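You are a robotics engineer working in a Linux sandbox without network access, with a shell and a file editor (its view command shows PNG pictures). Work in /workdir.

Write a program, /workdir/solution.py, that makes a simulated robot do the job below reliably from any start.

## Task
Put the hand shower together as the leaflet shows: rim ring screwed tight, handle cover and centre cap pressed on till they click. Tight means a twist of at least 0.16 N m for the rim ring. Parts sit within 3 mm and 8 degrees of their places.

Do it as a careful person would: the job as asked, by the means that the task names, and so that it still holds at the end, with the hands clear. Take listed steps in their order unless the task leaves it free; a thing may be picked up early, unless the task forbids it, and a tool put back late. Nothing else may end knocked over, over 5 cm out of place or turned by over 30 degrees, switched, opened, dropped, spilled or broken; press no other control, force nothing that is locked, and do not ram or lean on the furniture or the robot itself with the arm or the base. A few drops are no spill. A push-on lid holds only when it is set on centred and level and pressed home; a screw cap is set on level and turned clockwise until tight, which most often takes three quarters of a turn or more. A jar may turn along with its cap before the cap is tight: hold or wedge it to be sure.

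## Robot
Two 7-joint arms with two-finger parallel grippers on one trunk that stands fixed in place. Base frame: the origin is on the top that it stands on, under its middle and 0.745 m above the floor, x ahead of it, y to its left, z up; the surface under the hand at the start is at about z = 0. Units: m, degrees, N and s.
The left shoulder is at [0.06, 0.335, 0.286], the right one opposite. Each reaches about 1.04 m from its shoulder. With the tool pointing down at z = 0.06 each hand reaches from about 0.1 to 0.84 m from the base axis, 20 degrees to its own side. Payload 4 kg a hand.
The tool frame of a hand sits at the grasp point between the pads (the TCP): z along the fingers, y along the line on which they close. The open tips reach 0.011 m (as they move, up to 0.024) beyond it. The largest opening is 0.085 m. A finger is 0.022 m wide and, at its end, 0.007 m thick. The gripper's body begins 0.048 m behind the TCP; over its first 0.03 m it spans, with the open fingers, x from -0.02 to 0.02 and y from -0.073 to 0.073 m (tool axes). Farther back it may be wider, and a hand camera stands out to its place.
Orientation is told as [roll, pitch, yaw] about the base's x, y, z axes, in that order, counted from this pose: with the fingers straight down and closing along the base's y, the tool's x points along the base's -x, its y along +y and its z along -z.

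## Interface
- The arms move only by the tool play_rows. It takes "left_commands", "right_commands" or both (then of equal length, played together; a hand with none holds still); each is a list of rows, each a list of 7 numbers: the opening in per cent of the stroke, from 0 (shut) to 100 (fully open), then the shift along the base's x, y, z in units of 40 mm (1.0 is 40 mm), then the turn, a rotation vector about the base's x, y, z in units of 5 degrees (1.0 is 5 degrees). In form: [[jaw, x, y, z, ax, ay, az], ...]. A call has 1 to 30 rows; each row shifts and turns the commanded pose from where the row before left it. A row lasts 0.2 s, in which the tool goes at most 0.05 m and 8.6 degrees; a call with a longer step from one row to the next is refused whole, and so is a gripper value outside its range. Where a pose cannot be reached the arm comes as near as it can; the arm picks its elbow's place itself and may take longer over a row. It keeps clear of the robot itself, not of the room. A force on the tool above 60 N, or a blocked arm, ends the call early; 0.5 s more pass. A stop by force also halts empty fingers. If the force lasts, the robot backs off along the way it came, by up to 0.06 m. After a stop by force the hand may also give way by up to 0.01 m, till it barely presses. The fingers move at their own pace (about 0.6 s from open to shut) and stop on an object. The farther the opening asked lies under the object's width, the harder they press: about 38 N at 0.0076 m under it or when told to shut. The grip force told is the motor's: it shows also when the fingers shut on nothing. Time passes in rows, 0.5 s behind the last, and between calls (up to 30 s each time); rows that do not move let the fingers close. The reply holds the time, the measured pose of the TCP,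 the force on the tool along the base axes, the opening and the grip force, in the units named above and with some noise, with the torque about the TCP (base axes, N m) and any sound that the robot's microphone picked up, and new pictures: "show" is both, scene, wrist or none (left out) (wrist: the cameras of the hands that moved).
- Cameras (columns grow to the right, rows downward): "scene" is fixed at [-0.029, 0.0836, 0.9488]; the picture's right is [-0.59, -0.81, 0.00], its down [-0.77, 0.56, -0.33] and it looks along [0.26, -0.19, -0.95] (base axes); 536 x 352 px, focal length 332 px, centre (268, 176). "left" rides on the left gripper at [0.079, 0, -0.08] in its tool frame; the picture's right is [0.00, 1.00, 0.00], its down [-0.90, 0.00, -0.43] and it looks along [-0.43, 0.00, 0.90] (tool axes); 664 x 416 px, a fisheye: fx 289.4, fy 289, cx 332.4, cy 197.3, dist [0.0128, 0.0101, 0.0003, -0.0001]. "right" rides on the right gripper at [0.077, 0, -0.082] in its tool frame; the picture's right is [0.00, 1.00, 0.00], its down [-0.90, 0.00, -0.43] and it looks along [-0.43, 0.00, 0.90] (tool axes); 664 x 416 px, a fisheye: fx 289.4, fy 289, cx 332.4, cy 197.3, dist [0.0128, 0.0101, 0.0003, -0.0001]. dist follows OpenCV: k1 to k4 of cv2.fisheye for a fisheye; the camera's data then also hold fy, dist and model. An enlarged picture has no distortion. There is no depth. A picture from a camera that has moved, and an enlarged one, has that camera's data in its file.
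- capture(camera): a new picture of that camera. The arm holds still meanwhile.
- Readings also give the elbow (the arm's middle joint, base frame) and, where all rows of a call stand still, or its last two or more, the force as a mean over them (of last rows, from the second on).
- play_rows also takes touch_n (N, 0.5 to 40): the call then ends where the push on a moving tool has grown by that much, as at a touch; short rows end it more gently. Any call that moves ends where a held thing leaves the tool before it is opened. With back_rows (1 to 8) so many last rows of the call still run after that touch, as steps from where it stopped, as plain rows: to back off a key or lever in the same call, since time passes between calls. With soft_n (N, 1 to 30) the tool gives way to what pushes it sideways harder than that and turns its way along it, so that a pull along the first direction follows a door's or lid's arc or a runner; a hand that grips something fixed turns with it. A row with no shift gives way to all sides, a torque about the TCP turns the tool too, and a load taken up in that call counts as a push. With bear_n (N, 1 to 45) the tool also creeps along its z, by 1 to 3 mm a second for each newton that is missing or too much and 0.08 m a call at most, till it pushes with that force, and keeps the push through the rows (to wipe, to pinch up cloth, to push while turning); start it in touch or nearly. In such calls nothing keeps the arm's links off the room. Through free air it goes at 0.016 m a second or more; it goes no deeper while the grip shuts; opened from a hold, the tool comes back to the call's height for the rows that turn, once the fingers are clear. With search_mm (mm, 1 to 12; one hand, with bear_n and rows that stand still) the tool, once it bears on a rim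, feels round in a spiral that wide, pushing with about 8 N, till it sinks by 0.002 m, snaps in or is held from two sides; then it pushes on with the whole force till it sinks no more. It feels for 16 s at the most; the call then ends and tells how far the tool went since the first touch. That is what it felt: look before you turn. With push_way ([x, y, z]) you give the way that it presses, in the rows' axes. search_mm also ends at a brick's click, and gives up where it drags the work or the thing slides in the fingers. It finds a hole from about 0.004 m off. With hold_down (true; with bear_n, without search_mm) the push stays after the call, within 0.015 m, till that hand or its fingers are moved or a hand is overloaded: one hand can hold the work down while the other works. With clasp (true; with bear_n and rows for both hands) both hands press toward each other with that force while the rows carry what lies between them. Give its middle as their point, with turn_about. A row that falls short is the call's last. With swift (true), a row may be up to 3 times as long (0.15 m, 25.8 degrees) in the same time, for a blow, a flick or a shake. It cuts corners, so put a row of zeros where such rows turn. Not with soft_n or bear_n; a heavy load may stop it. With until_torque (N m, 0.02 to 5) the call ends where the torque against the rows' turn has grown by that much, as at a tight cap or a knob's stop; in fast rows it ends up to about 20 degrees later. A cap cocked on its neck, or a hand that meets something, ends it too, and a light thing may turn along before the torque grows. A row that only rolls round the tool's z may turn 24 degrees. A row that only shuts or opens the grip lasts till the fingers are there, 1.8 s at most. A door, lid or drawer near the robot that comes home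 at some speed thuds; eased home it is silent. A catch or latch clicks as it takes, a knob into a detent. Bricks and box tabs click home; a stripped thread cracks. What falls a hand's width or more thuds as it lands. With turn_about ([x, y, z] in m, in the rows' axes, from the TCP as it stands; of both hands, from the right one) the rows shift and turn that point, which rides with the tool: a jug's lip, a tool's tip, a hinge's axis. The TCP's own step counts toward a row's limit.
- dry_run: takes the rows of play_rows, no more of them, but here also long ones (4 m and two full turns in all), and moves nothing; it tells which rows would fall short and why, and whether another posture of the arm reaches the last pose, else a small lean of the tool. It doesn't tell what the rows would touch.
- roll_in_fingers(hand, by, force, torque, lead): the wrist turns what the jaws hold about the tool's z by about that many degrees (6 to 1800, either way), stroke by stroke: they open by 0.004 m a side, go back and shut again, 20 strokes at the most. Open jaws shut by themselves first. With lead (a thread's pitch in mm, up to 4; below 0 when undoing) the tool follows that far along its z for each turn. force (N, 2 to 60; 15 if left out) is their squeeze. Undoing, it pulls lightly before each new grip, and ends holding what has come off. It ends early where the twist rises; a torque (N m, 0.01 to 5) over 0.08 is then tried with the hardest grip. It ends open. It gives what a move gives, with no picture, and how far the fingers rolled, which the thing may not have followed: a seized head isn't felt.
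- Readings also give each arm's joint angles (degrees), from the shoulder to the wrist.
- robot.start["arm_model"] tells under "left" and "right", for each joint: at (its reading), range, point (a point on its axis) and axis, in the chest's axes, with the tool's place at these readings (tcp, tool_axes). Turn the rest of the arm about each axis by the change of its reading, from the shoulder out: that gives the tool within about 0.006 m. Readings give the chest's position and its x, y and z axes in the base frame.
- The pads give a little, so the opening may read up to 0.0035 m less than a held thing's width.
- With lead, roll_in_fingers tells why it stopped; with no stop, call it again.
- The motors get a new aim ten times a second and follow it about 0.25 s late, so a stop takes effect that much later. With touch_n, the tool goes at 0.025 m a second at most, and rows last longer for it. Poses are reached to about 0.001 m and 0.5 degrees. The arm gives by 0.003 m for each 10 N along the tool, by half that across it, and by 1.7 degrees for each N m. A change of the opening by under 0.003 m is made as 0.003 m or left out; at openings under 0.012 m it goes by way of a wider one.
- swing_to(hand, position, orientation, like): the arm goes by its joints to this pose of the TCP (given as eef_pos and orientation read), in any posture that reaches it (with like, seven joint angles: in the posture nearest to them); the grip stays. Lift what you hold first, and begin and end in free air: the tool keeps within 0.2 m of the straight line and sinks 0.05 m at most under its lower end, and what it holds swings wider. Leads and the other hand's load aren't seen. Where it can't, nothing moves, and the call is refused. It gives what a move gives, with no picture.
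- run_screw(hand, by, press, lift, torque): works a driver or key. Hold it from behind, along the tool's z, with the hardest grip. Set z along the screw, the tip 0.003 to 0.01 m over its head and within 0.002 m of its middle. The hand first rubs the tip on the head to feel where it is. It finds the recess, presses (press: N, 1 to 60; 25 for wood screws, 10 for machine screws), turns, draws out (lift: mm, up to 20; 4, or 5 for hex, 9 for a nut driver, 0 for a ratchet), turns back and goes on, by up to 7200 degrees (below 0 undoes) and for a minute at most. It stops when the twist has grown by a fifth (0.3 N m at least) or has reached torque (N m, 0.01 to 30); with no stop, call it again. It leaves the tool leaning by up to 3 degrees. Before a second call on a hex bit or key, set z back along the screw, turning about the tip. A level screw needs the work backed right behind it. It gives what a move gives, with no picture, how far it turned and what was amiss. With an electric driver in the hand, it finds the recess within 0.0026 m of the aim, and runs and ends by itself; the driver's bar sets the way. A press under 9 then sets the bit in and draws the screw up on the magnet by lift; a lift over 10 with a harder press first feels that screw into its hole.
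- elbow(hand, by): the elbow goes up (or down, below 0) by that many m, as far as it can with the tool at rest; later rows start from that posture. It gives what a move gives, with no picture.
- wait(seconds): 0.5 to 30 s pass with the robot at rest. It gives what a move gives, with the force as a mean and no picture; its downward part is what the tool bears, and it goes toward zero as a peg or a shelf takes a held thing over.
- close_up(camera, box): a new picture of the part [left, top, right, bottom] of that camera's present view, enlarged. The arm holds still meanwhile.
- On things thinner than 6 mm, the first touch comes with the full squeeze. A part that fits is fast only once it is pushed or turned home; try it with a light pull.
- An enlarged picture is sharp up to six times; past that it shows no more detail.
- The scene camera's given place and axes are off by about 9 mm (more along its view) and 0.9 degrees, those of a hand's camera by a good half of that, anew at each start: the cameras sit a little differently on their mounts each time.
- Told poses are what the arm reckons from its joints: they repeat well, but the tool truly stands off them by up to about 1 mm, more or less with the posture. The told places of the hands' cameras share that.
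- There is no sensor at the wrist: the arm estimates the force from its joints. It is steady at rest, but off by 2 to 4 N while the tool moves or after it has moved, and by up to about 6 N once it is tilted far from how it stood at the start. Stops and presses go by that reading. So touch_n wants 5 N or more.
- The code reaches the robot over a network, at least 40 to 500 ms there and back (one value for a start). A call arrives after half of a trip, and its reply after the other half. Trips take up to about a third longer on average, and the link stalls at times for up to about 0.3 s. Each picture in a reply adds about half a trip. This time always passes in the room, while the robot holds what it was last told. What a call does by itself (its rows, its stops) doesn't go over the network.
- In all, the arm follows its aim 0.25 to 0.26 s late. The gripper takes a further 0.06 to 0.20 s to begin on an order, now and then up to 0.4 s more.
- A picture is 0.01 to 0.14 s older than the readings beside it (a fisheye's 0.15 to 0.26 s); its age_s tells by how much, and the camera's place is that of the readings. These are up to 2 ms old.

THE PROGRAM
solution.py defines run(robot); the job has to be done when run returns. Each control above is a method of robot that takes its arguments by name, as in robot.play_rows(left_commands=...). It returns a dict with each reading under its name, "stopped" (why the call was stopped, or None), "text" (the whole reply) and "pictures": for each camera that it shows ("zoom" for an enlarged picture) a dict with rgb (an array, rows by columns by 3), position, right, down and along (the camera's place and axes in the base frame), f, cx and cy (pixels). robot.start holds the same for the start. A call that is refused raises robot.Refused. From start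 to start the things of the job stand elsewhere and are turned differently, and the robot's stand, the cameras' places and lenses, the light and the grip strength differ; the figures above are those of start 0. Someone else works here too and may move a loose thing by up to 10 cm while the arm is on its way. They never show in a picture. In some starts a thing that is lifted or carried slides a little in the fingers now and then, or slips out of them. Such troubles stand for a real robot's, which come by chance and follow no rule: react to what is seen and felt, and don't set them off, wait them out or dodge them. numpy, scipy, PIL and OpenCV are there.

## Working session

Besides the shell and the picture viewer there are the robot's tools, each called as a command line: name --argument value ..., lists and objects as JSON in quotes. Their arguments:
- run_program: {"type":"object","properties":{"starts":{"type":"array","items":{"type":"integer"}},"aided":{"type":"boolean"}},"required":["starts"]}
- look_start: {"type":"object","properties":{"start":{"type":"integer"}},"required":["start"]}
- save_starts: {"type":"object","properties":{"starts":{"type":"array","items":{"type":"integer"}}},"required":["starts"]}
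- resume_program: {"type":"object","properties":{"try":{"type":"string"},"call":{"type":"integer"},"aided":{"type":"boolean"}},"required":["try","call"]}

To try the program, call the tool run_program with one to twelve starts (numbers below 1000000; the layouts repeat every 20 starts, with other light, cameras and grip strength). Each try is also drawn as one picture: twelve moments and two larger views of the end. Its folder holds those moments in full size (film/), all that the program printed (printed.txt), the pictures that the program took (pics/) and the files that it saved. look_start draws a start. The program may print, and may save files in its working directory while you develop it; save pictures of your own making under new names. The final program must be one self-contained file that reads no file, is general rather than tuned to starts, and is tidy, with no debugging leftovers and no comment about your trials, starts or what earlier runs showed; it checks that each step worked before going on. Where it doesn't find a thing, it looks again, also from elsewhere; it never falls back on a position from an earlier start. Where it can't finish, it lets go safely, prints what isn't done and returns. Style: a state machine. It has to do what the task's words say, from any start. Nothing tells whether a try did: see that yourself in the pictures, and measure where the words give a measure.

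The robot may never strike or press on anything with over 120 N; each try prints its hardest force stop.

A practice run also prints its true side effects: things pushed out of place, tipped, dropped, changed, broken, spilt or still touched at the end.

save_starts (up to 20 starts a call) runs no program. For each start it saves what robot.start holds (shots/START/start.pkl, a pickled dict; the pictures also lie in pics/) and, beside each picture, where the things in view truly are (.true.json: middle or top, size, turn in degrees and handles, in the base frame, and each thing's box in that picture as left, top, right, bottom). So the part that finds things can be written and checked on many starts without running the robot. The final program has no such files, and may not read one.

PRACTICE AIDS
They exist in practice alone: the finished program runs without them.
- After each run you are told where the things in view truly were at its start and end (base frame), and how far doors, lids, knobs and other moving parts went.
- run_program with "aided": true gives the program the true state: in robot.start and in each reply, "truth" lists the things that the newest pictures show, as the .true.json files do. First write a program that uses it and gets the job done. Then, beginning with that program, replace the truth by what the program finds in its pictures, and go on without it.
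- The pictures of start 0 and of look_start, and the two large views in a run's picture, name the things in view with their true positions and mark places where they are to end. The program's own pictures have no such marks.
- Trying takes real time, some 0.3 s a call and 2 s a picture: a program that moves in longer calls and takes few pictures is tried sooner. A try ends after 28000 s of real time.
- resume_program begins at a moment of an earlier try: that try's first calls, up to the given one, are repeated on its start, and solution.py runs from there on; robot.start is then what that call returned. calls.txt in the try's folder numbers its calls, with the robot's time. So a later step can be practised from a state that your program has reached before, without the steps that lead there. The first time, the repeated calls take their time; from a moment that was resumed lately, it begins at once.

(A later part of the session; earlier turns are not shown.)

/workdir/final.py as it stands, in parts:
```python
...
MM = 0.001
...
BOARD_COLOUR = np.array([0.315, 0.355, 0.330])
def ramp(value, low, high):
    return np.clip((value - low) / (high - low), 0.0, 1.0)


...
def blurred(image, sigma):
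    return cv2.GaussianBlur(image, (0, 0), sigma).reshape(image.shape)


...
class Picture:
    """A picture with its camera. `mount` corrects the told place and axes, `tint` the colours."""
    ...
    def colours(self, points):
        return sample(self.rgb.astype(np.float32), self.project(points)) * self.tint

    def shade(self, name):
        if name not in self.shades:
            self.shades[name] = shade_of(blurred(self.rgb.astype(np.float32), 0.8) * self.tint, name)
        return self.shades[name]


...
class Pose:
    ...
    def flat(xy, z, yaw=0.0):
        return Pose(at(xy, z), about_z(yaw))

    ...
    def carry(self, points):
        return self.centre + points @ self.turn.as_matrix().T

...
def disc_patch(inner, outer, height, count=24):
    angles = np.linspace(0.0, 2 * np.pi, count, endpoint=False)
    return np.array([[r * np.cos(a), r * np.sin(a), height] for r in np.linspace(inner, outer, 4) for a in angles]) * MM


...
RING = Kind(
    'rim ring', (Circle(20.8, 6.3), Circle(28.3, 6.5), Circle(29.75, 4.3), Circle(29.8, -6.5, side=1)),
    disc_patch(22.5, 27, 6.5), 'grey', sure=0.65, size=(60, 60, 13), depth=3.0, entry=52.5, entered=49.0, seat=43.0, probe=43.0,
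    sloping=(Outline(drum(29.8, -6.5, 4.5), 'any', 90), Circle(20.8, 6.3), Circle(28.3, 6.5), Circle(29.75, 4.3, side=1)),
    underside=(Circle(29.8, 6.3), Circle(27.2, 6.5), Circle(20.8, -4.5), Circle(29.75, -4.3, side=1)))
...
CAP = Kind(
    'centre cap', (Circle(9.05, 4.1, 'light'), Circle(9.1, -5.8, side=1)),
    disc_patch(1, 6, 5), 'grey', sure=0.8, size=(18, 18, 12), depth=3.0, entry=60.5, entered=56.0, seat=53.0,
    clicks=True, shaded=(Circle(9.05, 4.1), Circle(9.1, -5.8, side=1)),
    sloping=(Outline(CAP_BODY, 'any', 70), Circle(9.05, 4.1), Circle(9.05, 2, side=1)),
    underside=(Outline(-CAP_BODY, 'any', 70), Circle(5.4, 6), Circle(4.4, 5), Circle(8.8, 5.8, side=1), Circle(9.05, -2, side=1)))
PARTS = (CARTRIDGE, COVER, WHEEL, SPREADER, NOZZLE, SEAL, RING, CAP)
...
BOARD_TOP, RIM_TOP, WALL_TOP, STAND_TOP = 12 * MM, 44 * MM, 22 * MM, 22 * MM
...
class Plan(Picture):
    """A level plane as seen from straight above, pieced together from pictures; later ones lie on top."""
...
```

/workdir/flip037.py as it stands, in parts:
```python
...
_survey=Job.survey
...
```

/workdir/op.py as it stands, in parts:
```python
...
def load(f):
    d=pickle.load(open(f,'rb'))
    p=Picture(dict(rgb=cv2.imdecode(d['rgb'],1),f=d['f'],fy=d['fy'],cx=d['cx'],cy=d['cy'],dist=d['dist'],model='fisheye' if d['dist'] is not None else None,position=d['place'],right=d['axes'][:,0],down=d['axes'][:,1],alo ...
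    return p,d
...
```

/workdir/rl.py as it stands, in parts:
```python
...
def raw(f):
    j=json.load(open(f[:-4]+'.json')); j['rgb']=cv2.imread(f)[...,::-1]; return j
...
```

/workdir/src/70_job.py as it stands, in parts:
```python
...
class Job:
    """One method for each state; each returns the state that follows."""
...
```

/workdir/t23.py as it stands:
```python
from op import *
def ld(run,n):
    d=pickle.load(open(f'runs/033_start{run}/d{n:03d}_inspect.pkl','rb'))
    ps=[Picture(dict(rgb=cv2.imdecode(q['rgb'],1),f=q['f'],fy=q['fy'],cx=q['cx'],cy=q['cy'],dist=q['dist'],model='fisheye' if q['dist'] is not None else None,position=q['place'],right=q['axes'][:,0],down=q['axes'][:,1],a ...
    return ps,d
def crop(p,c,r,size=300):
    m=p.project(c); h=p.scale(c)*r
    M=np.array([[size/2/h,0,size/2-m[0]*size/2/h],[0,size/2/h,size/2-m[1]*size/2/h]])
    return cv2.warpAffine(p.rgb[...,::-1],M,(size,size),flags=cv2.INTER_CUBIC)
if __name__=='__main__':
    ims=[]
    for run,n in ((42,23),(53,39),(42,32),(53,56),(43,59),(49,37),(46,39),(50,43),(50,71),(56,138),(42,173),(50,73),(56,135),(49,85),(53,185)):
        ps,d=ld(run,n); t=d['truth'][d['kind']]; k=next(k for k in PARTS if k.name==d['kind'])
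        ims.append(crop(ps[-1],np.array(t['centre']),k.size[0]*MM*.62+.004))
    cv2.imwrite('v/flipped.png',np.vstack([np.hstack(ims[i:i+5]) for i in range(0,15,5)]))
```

run_program --starts '[120,121,122,123]'

```text
start 120: the program ran to its end; ended at 780 s after 433 calls; force stops 0; side effects: none; picture: runs/039_start120/film.png
truly, at the start (base frame, m): bead cartridge middle [0.158, -0.166, 0.02], turned 94.0 degrees; swirl wheel middle [0.133, 0.158, 0.015], turned -165.0 degrees; spreader plate middle [0.313, -0.067, 0.016], turned -22.0 degrees; nozzle plate middle [0.146, 0.093, 0.018], turned 9.0 degrees; rim seal middle [0.215, 0.165, 0.022], turned -90.0 degrees; handle cover middle [0.26, -0.25, 0.019], turned 142.0 degrees; rim ring middle [0.151, 0.008, 0.019], turned -88.0 degrees; centre cap middle [0.174, -0.232, 0.018], turned 179.0 degrees; hand shower leaflet middle [0.506, -0.041, 0.133], turned -90.0 degrees; blue pyjama top middle [0.464, -0.46, 0.039], its own corners (two of the hem, then the upper outer ends) [[0.32, -0.581, 0.002], [0.608, -0.58, 0.002], [0.534, -0.481, 0.047], [0.396, -0.476, 0.047]], the middle of its top edge [0.465, -0.56, 0.047], 43% lying open; hand shower board middle [0.26, -0.06, 0.015], turned -90.0 degrees; shower body middle [0.24, -0.092, 0.033], turned -90.0 degrees; folded pyjama top middle [0.464, -0.472, 0.01], turned -91.0 degrees
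truly, at the end (base frame, m): bead cartridge middle [0.241, -0.123, 0.025], turned 90.0 degrees; swirl wheel middle [0.241, -0.025, 0.022], turned -160.0 degrees; spreader plate middle [0.24, -0.026, 0.03], turned 93.0 degrees; nozzle plate middle [0.241, -0.026, 0.04], turned -31.0 degrees; rim seal middle [0.24, -0.025, 0.034], turned -123.0 degrees; handle cover middle [0.24, -0.121, 0.03], turned 90.0 degrees; rim ring middle [0.24, -0.025, 0.043], turned -117.0 degrees; centre cap middle [0.24, -0.025, 0.053], turned -89.0 degrees; blue pyjama top middle [0.464, -0.46, 0.039], its own corners (two of the hem, then the upper outer ends) [[0.32, -0.581, 0.002], [0.608, -0.58, 0.002], [0.534, -0.481, 0.047], [0.396, -0.476, 0.047]], the middle of its top edge [0.465, -0.56, 0.047], 43% lying open; folded pyjama top middle [0.464, -0.472, 0.01], turned -91.0 degrees
handle cover: it slipped out of the fingers
swirl wheel: the fingers did not close on it
nozzle plate: it slipped out of the fingers
rim seal: it slipped out of the fingers
rim seal: it slipped out of the fingers
rim seal: it slipped out of the fingers
The hand shower is assembled.

start 121: the program ran to its end; ended at 580 s after 347 calls; force stops 0; side effects: none; picture: runs/039_start121/film.png
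truly, at the start (base frame, m): bead cartridge middle [0.524, -0.223, 0.02], turned -129.0 degrees; swirl wheel middle [0.21, 0.067, 0.016], turned 165.0 degrees; spreader plate middle [0.289, -0.238, 0.016], turned 139.0 degrees; nozzle plate middle [0.323, 0.013, 0.018], turned -60.0 degrees; rim seal middle [0.177, -0.014, 0.022], turned -45.0 degrees; handle cover middle [0.552, -0.299, 0.019], turned -141.0 degrees; rim ring middle [0.374, -0.303, 0.019], turned 79.0 degrees; centre cap middle [0.491, -0.166, 0.018], turned 3.0 degrees; hand shower leaflet middle [0.53, 0.044, 0.133], turned -47.0 degrees; shower body middle [0.376, -0.178, 0.033], turned -45.0 degrees; hand shower board middle [0.368, -0.141, 0.015], turned -45.0 degrees
truly, at the end (base frame, m): bead cartridge middle [0.397, -0.198, 0.025], turned 135.0 degrees; swirl wheel middle [0.329, -0.131, 0.022], turned 67.0 degrees; spreader plate middle [0.329, -0.131, 0.03], turned -170.0 degrees; nozzle plate middle [0.329, -0.131, 0.04], turned 164.0 degrees; rim seal middle [0.33, -0.131, 0.034], turned -130.0 degrees; handle cover middle [0.397, -0.199, 0.03], turned 135.0 degrees; rim ring middle [0.329, -0.131, 0.043], turned 121.0 degrees; centre cap middle [0.329, -0.131, 0.053], turned 124.0 degrees
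spreader plate: it slipped out of the fingers
rim ring: the fingers did not close on it
rim ring: it is not where it was seen
The hand shower is assembled.

start 122: the program ran to its end; ended at 1226 s after 420 calls; force stops 0; side effects: none; picture: runs/039_start122/film.png
truly, at the start (base frame, m): bead cartridge middle [0.326, -0.339, 0.02], turned 37.0 degrees; swirl wheel middle [0.187, 0.099, 0.013], turned 145.0 degrees; spreader plate middle [0.163, -0.175, 0.016], turned 135.0 degrees; nozzle plate middle [0.251, -0.052, 0.018], turned 100.0 degrees; rim seal middle [0.141, -0.05, 0.022], turned -45.0 degrees; handle cover middle [0.426, -0.355, 0.019], turned 41.0 degrees; rim ring middle [0.344, -0.081, 0.019], turned 121.0 degrees; centre cap middle [0.476, -0.217, 0.018], turned 155.0 degrees; hand shower leaflet middle [0.522, -0.013, 0.133], turned -46.0 degrees; shower body middle [0.341, -0.214, 0.033], turned -45.0 degrees; hand shower board middle [0.332, -0.177, 0.015], turned -45.0 degrees
truly, at the end (base frame, m): bead cartridge middle [0.361, -0.235, 0.025], turned -45.0 degrees; nozzle plate middle [0.293, -0.166, 0.04], turned 93.0 degrees; handle cover middle [0.361, -0.233, 0.03], turned -45.0 degrees; rim ring middle [0.293, -0.165, 0.043], turned 96.0 degrees; centre cap middle [0.476, -0.217, 0.018], turned 155.0 degrees
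handle cover: the fingers did not close on it
handle cover: it is not where it was seen
swirl wheel: it slipped out of the fingers
swirl wheel: it is not where it was seen
swirl wheel: it is not where it was seen
swirl wheel: it is not where it was seen
rim ring: the controller broke the call off; the robot may have moved
rim ring: it is not where it was seen
rim ring: it is not where it was seen
rim ring: it is not where it was seen
rim ring: it is not where it was seen
rim ring: it is not where it was seen
rim ring: it is not where it was seen
rim ring: it is not where it was seen
rim ring: it is not where it was seen
rim ring: it is not where it was seen
rim ring: it is not where it was seen
rim ring: it is not where it was seen
rim ring: it is not where it was seen
rim ring: it is not where it was seen
rim ring: it is not where it was seen
Not done: rim ring, centre cap

start 123: the program ran to its end; ended at 686 s after 348 calls; force stops 0; side effects: none; picture: runs/039_start123/film.png
truly, at the start (base frame, m): bead cartridge middle [0.456, -0.432, 0.021], turned 20.0 degrees; swirl wheel middle [0.237, 0.114, 0.011], turned -48.0 degrees; spreader plate middle [0.286, -0.03, 0.016], turned -96.0 degrees; nozzle plate middle [0.206, -0.214, 0.018], turned 78.0 degrees; rim seal middle [0.141, -0.05, 0.022], turned -45.0 degrees; handle cover middle [0.352, -0.117, 0.019], turned 103.0 degrees; rim ring middle [0.48, -0.23, 0.019], turned -66.0 degrees; centre cap middle [0.52, -0.286, 0.018], turned -15.0 degrees; hand shower leaflet middle [0.52, -0.006, 0.133], turned -46.0 degrees; shower body middle [0.341, -0.214, 0.033], turned -45.0 degrees; hand shower board middle [0.332, -0.177, 0.015], turned -45.0 degrees; blue pyjama top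 middle [0.759, -0.315, 0.039], its own corners (two of the hem, then the upper outer ends) [[0.743, -0.503, 0.002], [0.946, -0.299, 0.002], [0.824, -0.281, 0.047], [0.723, -0.375, 0.047]], the middle of its top edge [0.831, -0.385, 0.047], 43% lying open; folded pyjama top middle [0.768, -0.324, 0.01], turned -46.0 degrees
truly, at the end (base frame, m): swirl wheel middle [0.293, -0.166, 0.022], turned 37.0 degrees; spreader plate middle [0.293, -0.165, 0.03], turned -112.0 degrees; nozzle plate middle [0.293, -0.166, 0.04], turned 165.0 degrees; rim seal middle [0.293, -0.165, 0.034], turned -45.0 degrees; handle cover middle [0.361, -0.233, 0.03], turned 135.0 degrees; rim ring middle [0.293, -0.166, 0.043], turned -143.0 degrees; centre cap middle [0.293, -0.166, 0.053], turned 107.0 degrees
swirl wheel: it slipped out of the fingers
The hand shower is assembled.
```

View /workdir/runs/039_start122/film.png

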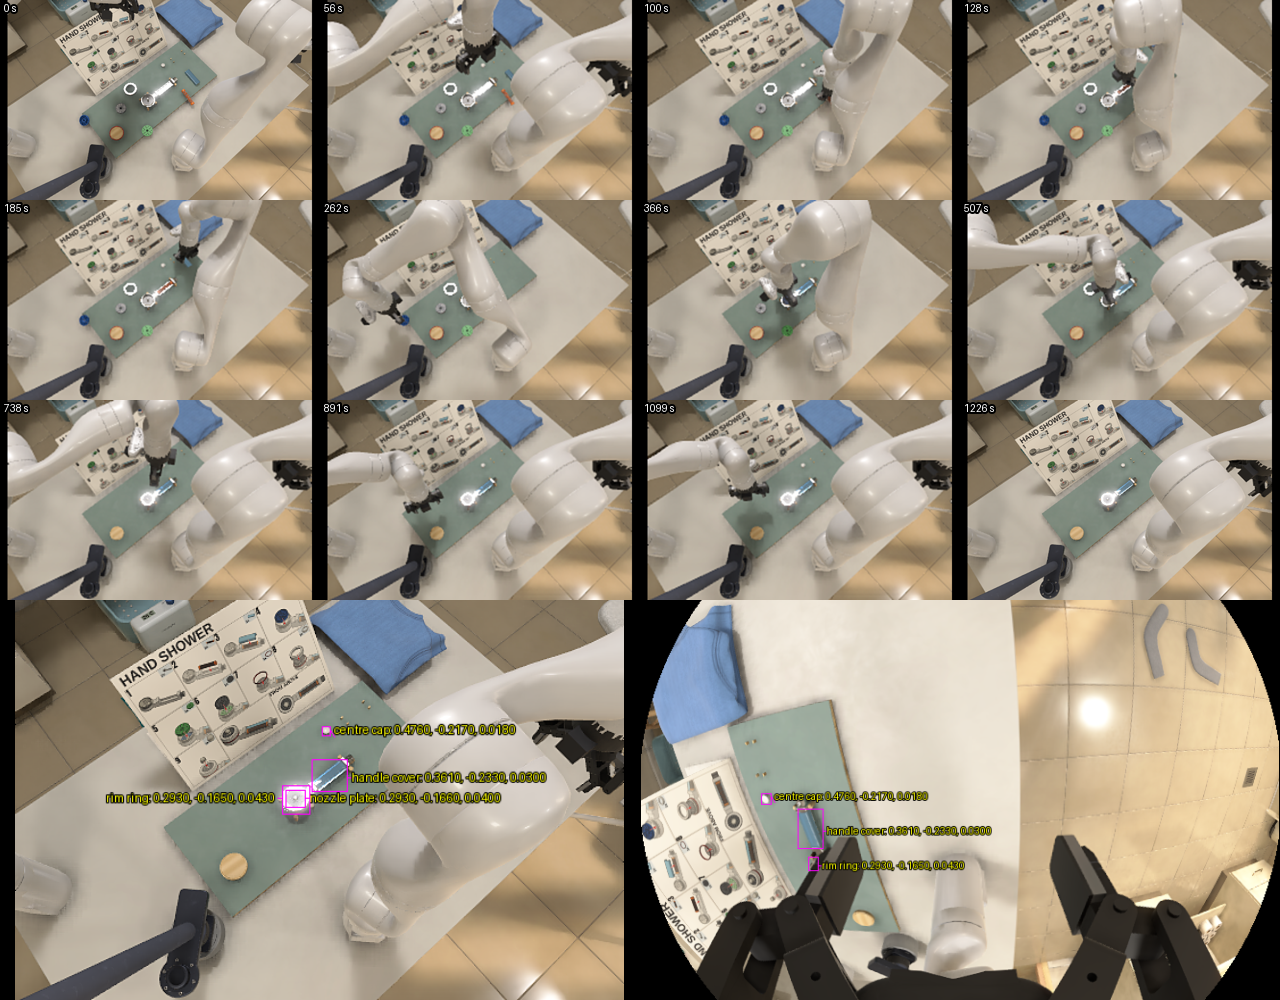

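```bash
cd /workdir; ls runs/039_start122; ls runs/039_start122/pics | wc -l; grep -n "roll_in" -B8 -A12 runs/039_start122/calls.txt | head -60; ls runs/039_start122/pics | grep png | tail -50 | tr '\n' ' '
```

```text
calls.txt
film
film.png
pics
printed.txt
solution.py
190
287_zoom.png 308_zoom.png 321_zoom.png 322_zoom.png 334_zoom.png 336_zoom.png 348_zoom.png 349_zoom.png 364_left.png 366_zoom.png 368_zoom.png 372_left.png 374_zoom.png 376_zoom.png 379_left.png 382_zoom.png 384_zoom.png 387_left.png 389_zoom.png 391_zoom.png 395_left.png 397_zoom.png 399_zoom.png 402_left.png 405_zoom.png 407_zoom.png 410_left.png 412_zoom.png 414_zoom.png 418_left.png 420_zoom.png 422_zoom.png 425_left.png 427_zoom.png 429_zoom.png 433_left.png 435_zoom.png 437_zoom.png 440_left.png 442_zoom.png 444_zoom.png 448_left.png 450_zoom.png 452_zoom.png 455_left.png 460_zoom.png 463_zoom.png 466_right.png 468_zoom.png 470_zoom.png 
```

```bash
cd /workdir && ls -ld --time-style=full-iso runs/038* runs/039*/solution.py runs/039*/film.png final.py; sed -n 300,345p runs/039_start122/calls.txt | tr '\n' ';'; head -3 runs/039_start122/calls.txt; grep -h -i "broke" runs/*/log.txt runs/*/printed.txt | cut -c1-200 | head; ls -l --time-style=full-iso runs/039_start122/pics | grep png | awk '{print $7,$9}' | sed -n '1p;30p;48p;49p;50p;51p;52p;53p;54p;55p;95p'
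```

```text
-rw-r--r-- 1 agent agent   81029 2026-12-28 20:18:45.244294959 +0000 final.py
drwxr-xr-x 3 agent agent    4096 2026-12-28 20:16:57.210367978 +0000 runs/038_start60
-rw-r--r-- 1 agent agent 1495671 1970-01-01 00:00:00.000000000 +0000 runs/039_start120/film.png
-rw-r--r-- 1 agent agent   81029 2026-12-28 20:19:33.574875707 +0000 runs/039_start120/solution.py
-rw-r--r-- 1 agent agent 1490216 1970-01-01 00:00:00.000000000 +0000 runs/039_start121/film.png
-rw-r--r-- 1 agent agent   81029 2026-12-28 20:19:34.358374607 +0000 runs/039_start121/solution.py
-rw-r--r-- 1 agent agent 1508836 1970-01-01 00:00:00.000000000 +0000 runs/039_start122/film.png
-rw-r--r-- 1 agent agent   81029 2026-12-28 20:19:33.929528861 +0000 runs/039_start122/solution.py
-rw-r--r-- 1 agent agent 1380712 1970-01-01 00:00:00.000000000 +0000 runs/039_start123/film.png
-rw-r--r-- 1 agent agent   81029 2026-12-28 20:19:31.328609231 +0000 runs/039_start123/solution.py
300 606.5 s play_rows;301 608.5 s play_rows;302 610.1 s play_rows;303 611.6 s play_rows;304 614.5 s play_rows;305 614.8 s close_up;306 615.4 s close_up;307 617.1 s play_rows;308 618.9 s play_rows;309 620.2 s play_rows;310 621.4 s play_rows;311 622.7 s play_rows;312 623.9 s play_rows;313 626.5 s play_rows;314 640.0 s play_rows;315 699.5 s play_rows;316 701.0 s play_rows;317 706.4 s play_rows;318 706.7 s capture;319 710.8 s play_rows;320 711.1 s close_up;321 713.3 s play_rows;322 713.7 s close_up;323 734.3 s play_rows;324 737.6 s play_rows;325 737.9 s capture;326 741.8 s play_rows;327 742.2 s close_up;328 744.8 s play_rows;329 745.2 s close_up;330 770.3 s play_rows;331 772.9 s play_rows;332 773.2 s capture;333 777.4 s play_rows;334 777.8 s close_up;335 780.0 s play_rows;336 780.4 s close_up;337 805.2 s play_rows;338 808.5 s play_rows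;339 808.9 s capture;340 813.2 s play_rows;341 813.5 s close_up;342 816.2 s play_rows;343 816.5 s close_up;344 843.9 s play_rows;345 846.9 s play_rows;1 0.9 s play_rows
2 2.5 s play_rows
3 3.5 s play_rows
rim ring: the controller broke the call off; the robot may have moved
00:00:00.000000000 000_left.png
00:00:00.000000000 192_zoom.png
00:00:00.000000000 321_zoom.png
00:00:00.000000000 322_zoom.png
00:00:00.000000000 334_zoom.png
00:00:00.000000000 336_zoom.png
00:00:00.000000000 348_zoom.png
00:00:00.000000000 349_zoom.png
00:00:00.000000000 364_left.png
00:00:00.000000000 366_zoom.png
00:00:00.000000000 470_zoom.png
```

```bash
cd /workdir && for s in 120 121 123; do grep -B1 -A1 roll_in runs/039_start$s/calls.txt | tr '\n' ';'; echo; done; grep -h "roll_in" runs/036_start*/log.txt | cut -c1-260 | head -12; uptime; nproc
```

```text
376 611.8 s play_rows;377 679.0 s roll_in_fingers;378 691.0 s roll_in_fingers;379 692.2 s play_rows;
288 433.2 s play_rows;289 491.3 s roll_in_fingers;290 503.3 s roll_in_fingers;291 504.4 s play_rows;
285 504.0 s play_rows;286 572.5 s roll_in_fingers;287 584.5 s roll_in_fingers;288 585.7 s play_rows;
[283 546s]     roll_in_fingers {'hand': 'right', 'by': 1080.0, 'force': 25.0, 'torque': 0.4, 'lead': 2.0} -> fingers rolled: 716.0 | strokes: 6 | stopped: the twist at the wrist rose to the torque asked for
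[284 558s]     roll_in_fingers {'hand': 'right', 'by': 1080.0, 'force': 25.0, 'torque': 0.4, 'lead': 2.0} -> fingers rolled: 2.0 | strokes: 2 | stopped: the twist at the wrist rose to the torque asked for
[500 853s]     roll_in_fingers {'hand': 'right', 'by': 1080.0, 'force': 25.0, 'torque': 0.4, 'lead': 2.0} -> fingers rolled: 718.0 | strokes: 7 | stopped: the twist at the wrist rose to the torque asked for
[501 865s]     roll_in_fingers {'hand': 'right', 'by': 1080.0, 'force': 25.0, 'torque': 0.4, 'lead': 2.0} -> fingers rolled: 2.0 | strokes: 2 | stopped: the twist at the wrist rose to the torque asked for
[359 670s]     roll_in_fingers {'hand': 'left', 'by': 1080.0, 'force': 25.0, 'torque': 0.4, 'lead': 2.0} -> fingers rolled: 699.0 | strokes: 7 | stopped: the twist at the wrist rose to the torque asked for
[360 682s]     roll_in_fingers {'hand': 'left', 'by': 1080.0, 'force': 25.0, 'torque': 0.4, 'lead': 2.0} -> fingers rolled: 2.0 | strokes: 2 | stopped: the twist at the wrist rose to the torque asked for
[287 666s]     roll_in_fingers {'hand': 'right', 'by': 1080.0, 'force': 25.0, 'torque': 0.4, 'lead': 2.0} -> fingers rolled: 716.0 | strokes: 6 | stopped: the twist at the wrist rose to the torque asked for
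[288 678s]     roll_in_fingers {'hand': 'right', 'by': 1080.0, 'force': 25.0, 'torque': 0.4, 'lead': 2.0} -> fingers rolled: 2.0 | strokes: 2 | stopped: the twist at the wrist rose to the torque asked for
[272 519s]     roll_in_fingers {'hand': 'right', 'by': 1080.0, 'force': 25.0, 'torque': 0.4, 'lead': 2.0} -> fingers rolled: 714.0 | strokes: 6 | stopped: the twist at the wrist rose to the torque asked for
[273 531s]     roll_in_fingers {'hand': 'right', 'by': 1080.0, 'force': 25.0, 'torque': 0.4, 'lead': 2.0} -> fingers rolled: 2.0 | strokes: 2 | stopped: the twist at the wrist rose to the torque asked for
[272 543s]     roll_in_fingers {'hand': 'right', 'by': 1080.0, 'force': 25.0, 'torque': 0.4, 'lead': 2.0} -> fingers rolled: 727.0 | strokes: 7 | stopped: the twist at the wrist rose to the torque asked for
[273 556s]     roll_in_fingers {'hand': 'right', 'by': 1080.0, 'force': 25.0, 'torque': 0.4, 'lead': 2.0} -> fingers rolled: 1.0 | strokes: 2 | stopped: the twist at the wrist rose to the torque asked for
 21:36:23 up 15:28,  0 users,  load average: 0.05, 0.10, 0.13
2
```

```bash
cd /workdir && python3 mont.py m 4 330 runs/039_start122/pics/{349_zoom,364_left,366_zoom,372_left,374_zoom,382_zoom,389_zoom,397_zoom}.png; cat mont.py
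```

```text
import sys,cv2,numpy as np
def mont(files,out,cols=3,size=520,flip=True):
    ims=[]
    for f in files:
        i=cv2.imread(f) if isinstance(f,str) else f
        if flip: i=i[::-1,::-1]
        s=size/max(i.shape[:2]); i=cv2.resize(i,None,fx=s,fy=s,interpolation=cv2.INTER_AREA if s<1 else cv2.INTER_CUBIC)
        i=np.ascontiguousarray(i)
        if isinstance(f,str): cv2.putText(i,f.split('/')[-1][:-4],(4,14),0,0.45,(0,255,255),1)
        ims.append(i)
    h=max(i.shape[0] for i in ims); w=max(i.shape[1] for i in ims)
    ims=[cv2.copyMakeBorder(i,0,h-i.shape[0],0,w-i.shape[1],0) for i in ims]
    while len(ims)%cols: ims.append(np.zeros_like(ims[0]))
    cv2.imwrite(out,np.vstack([np.hstack(ims[r:r+cols]) for r in range(0,len(ims),cols)]))
if __name__=='__main__':
    mont(sys.argv[4:],'/workdir/v/'+sys.argv[1]+'.png',int(sys.argv[2]),int(sys.argv[3]))
```

View /workdir/v/m.png

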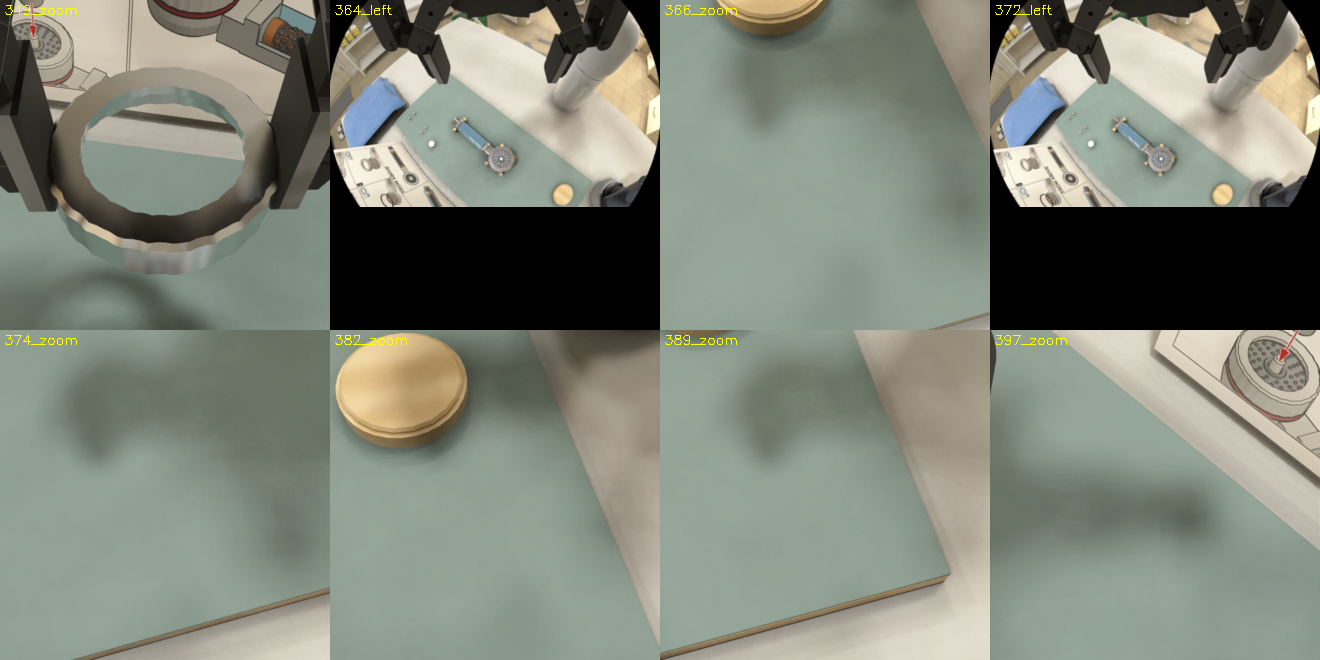

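```bash
cd /workdir && cat op.py rl.py t19.py t27.py | cut -c1-220; ls runs/*/d*_survey.pkl | wc -l; python3 - <<'EOF'
import glob,pickle,collections
c=collections.Counter()
for f in sorted(glob.glob('runs/*/d*_survey.pkl')):
    d=pickle.load(open(f,'rb')); c[d['kind']]+=1
print(c)
EOF
```

```text
import pickle,glob,re as _re
exec(''.join(open(f).read() for f in sorted(glob.glob('/workdir/src/[1-7]0_*.py'))))
def load(f):
    d=pickle.load(open(f,'rb'))
    p=Picture(dict(rgb=cv2.imdecode(d['rgb'],1),f=d['f'],fy=d['fy'],cx=d['cx'],cy=d['cy'],dist=d['dist'],model='fisheye' if d['dist'] is not None else None,position=d['place'],right=d['axes'][:,0],down=d['axes'][:,1],alo
    return p,d
def kind_of(f):
    tag=f.split('_')[-1][:-4]
    return next(k for k in PARTS if k.name.split()[0]+k.name.split()[1][0]==tag)
def mm(v,d=1): return np.round(np.asarray(v)*1000,d).tolist()
def draw(p,shape,pose,col=(0,255,255),im=None):
    im=np.ascontiguousarray(p.rgb[...,::-1].copy()) if im is None else im
    for e in shape:
        for q in traced(p,e,pose)[1]:
            if abs(q).max()<1e4: cv2.circle(im,(int(q[0]*8),int(q[1]*8)),7,col,-1,cv2.LINE_AA,3)
    return im
"load pictures of a run with the mount/tint that the program had"
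from op import *
import json,re,os
def mounts(run):
    m={}
    for l in open(f'runs/{run}/log.txt'):
        x=re.match(r'\[.*?\] calibrate .*\| (\w) .*mount (\[.*?\]) (\[.*?\])',l)
        if x: m[x[1]]=np.r_[np.array(eval(x[2]))*MM,np.radians(eval(x[3]))]
    return m
def raw(f):
    j=json.load(open(f[:-4]+'.json')); j['rgb']=cv2.imread(f)[...,::-1]; return j
def events(run,pattern):
    "(match, picture files of the calls since the previous state line)"
    calls=open(f'runs/{run}/calls.txt').read().split('\n'); pics=sorted(glob.glob(f'runs/{run}/pics/*.png'))[3:]
    nums=[int(c.split()[0]) for c in calls if re.search('capture|close_up',c)]
    assert len(nums)==len(pics),(len(nums),len(pics))
    by=dict(zip(nums,pics)); last=0
    for l in open(f'runs/{run}/log.txt'):
        x=re.match(r'\[(\d+) \d+s\] (\w+) ',l)
        if not x: continue
        n=int(x[1]); m=re.search(pattern,l)
        if m: yield m,[by[k] for k in range(last+1,n+1) if k in by]
        last=n
def tint_of(run,side):
    for m,fs in events(run,r'\] calibrate .*\| '+side+r' (\[.*?\])'):
        p=Picture(raw(fs[-4])); c=np.array(eval(m[1]))*MM; c[2]=RIM_TOP
        b=np.median(p.colours(c+disc_patch(42,60,-32)),axis=0); return BOARD_COLOUR/(b/b.sum())
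import re,glob,sys,numpy as np,collections
rows=collections.defaultdict(list)
for f in sorted(sum((glob.glob(f'runs/{r}_*/log.txt') for r in sys.argv[1:]),[])):
    prior=None
    for l in open(f):
        m=re.match(r'\[.*?\] (pick|measure_held) (.*?) -> (\w+) \| (\w) (\[.*?\]) hd (\S+) gap (\S+) held (\[.*?\]) tilt (\S+) yaw (\S+) TRUE (\[.*?\]) tilt (\d+)',l)
        if not m: continue
        w,k,r,h,p,hd,gap,held,tilt,yaw,t,tt=m.groups(); p,held,t=(np.array(eval(x)) for x in (p,held,t)); a=np.radians(float(hd))
        if w=='pick': prior=held; continue
        d=t-p; true=np.array([d[0]*np.cos(a)+d[1]*np.sin(a),-d[0]*np.sin(a)+d[1]*np.cos(a),d[2]])
        rows[k].append((f.split('/')[1][-2:]+h,r[0],held-prior,true-prior,tilt,tt))
for k,v in rows.items():
    print(k)
    print('   '+'\n   '.join(' | '.join(f"{s}{r} m{d[0]:+.1f},{d[1]:+.1f},{d[2]:+.1f} t{t[0]:+.0f},{t[2]:+.0f} {ti}/{tt}" for s,r,d,t,ti,tt in v[i:i+4]) for i in range(0,len(v),4)))
"two-view fits on stored inspect pictures"
from t23 import *
import sys,time
from multiprocessing import Pool
def one(f):
    d=pickle.load(open(f,'rb')); k=next(k for k in PARTS if k.name==d['kind']); t=d['truth'].get(k.name)
    if not t or len(d["pics"])<2 or not re.search(sys.argv[2],k.name+" "+f.split("/")[1][-2:]+"_"+f.split("/")[2][1:4]): return
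    ps=[Picture(dict(rgb=cv2.imdecode(q['rgb'],1),f=q['f'],fy=q['fy'],cx=q['cx'],cy=q['cy'],dist=q['dist'],model='fisheye' if q['dist'] is not None else None,position=q['place'],right=q['axes'][:,0],down=q['axes'][:,1],a
    c=np.array(t['centre']); g=Pose(d['guess'][0],Rotation.from_quat(d['guess'][1]))
    if np.linalg.norm((c-g.centre)[:2])>.03: return
    j=Job.__new__(Job); j.body=Pose(d['body'][0],Rotation.from_quat(d['body'][1])); j.todo=[q for q in PARTS if q.name in d['todo']]; level=fit_flat(ps[0],k,Pose.flat(g.centre,BOARD_TOP+k.size[2]*MM/2,g.yaw)); seen=liken
    s=fit_tilted(ps,k,Pose.flat(st.centre,st.centre[2],st.yaw),j.possible); lk=likeness(ps[1],k,s.pose)
    tt=t['tilt'] if k is not CARTRIDGE else s.pose.tilt
    if k is SEAL: tt=min(tt,180-tt)
    good=np.linalg.norm(s.pose.centre-c)<.003 and abs(s.pose.tilt-tt)<10; acc=s.support>=.7*k.sure and lk>.5
    cv2.imwrite(f"/tmp/f_{f.split('/')[1][-2:]}_{f.split('/')[2][1:4]}.png",np.hstack([cv2.resize(draw(p,k.sloping or k.shape,s.pose),(420,420)) for p in ps]))
    return k.name,good and acc,f"{f.split('/')[1][-2:]}_{f.split('/')[2][1:4]} {k.name[:9]} true tilt {t['tilt']} z {c[2]*1000:.0f} got {s.pose.tilt:.0f} err {mm(s.pose.centre-c,0)} sup {s.support:.2f} like {lk:.2f} gues
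if __name__=='__main__':
    R=[r for r in Pool(2).map(one,sorted(sum((glob.glob(f'runs/{r}_*/d*_inspect.pkl') for r in sys.argv[1].split(',')),[])),1) if r]
    for k in PARTS:
        v=[r for r in R if r[0]==k.name]
        if v: print(k.name,sum(r[1] for r in v),'/',len(v)); [print('   ',r[2]) for r in v if not r[1]]
175
Counter({'rim ring': 32, 'centre cap': 32, 'nozzle plate': 24, 'handle cover': 21, 'swirl wheel': 19, 'spreader plate': 19, 'rim seal': 17, 'bead cartridge': 11})
```

```bash
cd /workdir && cat > t30.py <<'EOF'
"blot search on stored survey pictures"
from rl import *
import sys
def pic(q): return Picture(dict(rgb=cv2.imdecode(q['rgb'],1),f=q['f'],fy=q['fy'],cx=q['cx'],cy=q['cy'],dist=q['dist'],model='fisheye' if q['dist'] is not None else None,position=q['place'],right=q['axes'][:,0],down=q['axes'][:,1],along=q['axes'][:,2]),None,q['tint'])
def job(d):
    j=Job.__new__(Job); j.body=Pose(d['body'][0],Rotation.from_quat(d['body'][1])); j.todo=[q for q in PARTS if q.name in d['todo']]
    j.lying={k:Pose(v[0],Rotation.from_quat(v[1])) for k in PARTS for n,v in d['lying'].items() if n==k.name and n!=d['kind']}; return j
def cases():
    for f in sorted(glob.glob('runs/*/d*_survey.pkl')):
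        d=pickle.load(open(f,'rb')); k=next(k for k in PARTS if k.name==d['kind'])
        if k.shade!='grey': continue
        j=job(d); j.todo=[k]+[q for q in j.todo if q is not k]
        yield f[5:8]+f[14:16]+f[18:21],j,k,pic(d['pics'][0]),np.array(d['truth'][k.name]['centre']),d['truth'][k.name]['tilt']
    for n in '364 372 379 387 395 410'.split():
        p=Picture(raw(f'runs/039_start122/pics/{n}_left.png')); j=Job.__new__(Job); j.body=Pose.flat((.293,-.166),RIM_TOP,-45); j.todo=[RING,CAP]; j.lying={CAP:Pose.flat((.476,-.217),.018)}
        z=Picture(raw('runs/039_start122/pics/334_zoom.png'))
        b=np.median(p.colours(j.body.carry(disc_patch(42,60,-32))),axis=0); p.tint=BOARD_COLOUR/(b/b.sum())
        yield '122_'+n,j,RING,p,np.array([.293,-.166,.043]),0
if __name__=='__main__':
    ims=[]
    for name,j,k,p,c,tilt in cases():
        board=j.board; plan=Plan([p],Pose.flat(board.centre,.02,board.yaw),(.31,.14),MM)
        if name[:3]=='122' or len(ims)<6 and hash(name)%5==0:
            g=plan.shade('grey')[...,0]; e=np.linalg.norm(np.gradient(blurred(plan.shade('light'),1.)[...,0]),axis=0)
            det=ramp(blurred(e,3.),.012,.025)
            ims.append(np.hstack([np.clip(plan.rgb[...,::-1],0,255)]+[np.repeat(x[...,None],3,2)*255 for x in (g,g*det)]).astype(np.uint8))
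    cv2.imwrite('v/c.png',cv2.resize(np.vstack(ims[:4]+ims[-6::2]),None,fx=.8,fy=.8,interpolation=cv2.INTER_AREA))
EOF
python3 t30.py
```

```text
(no output)
```

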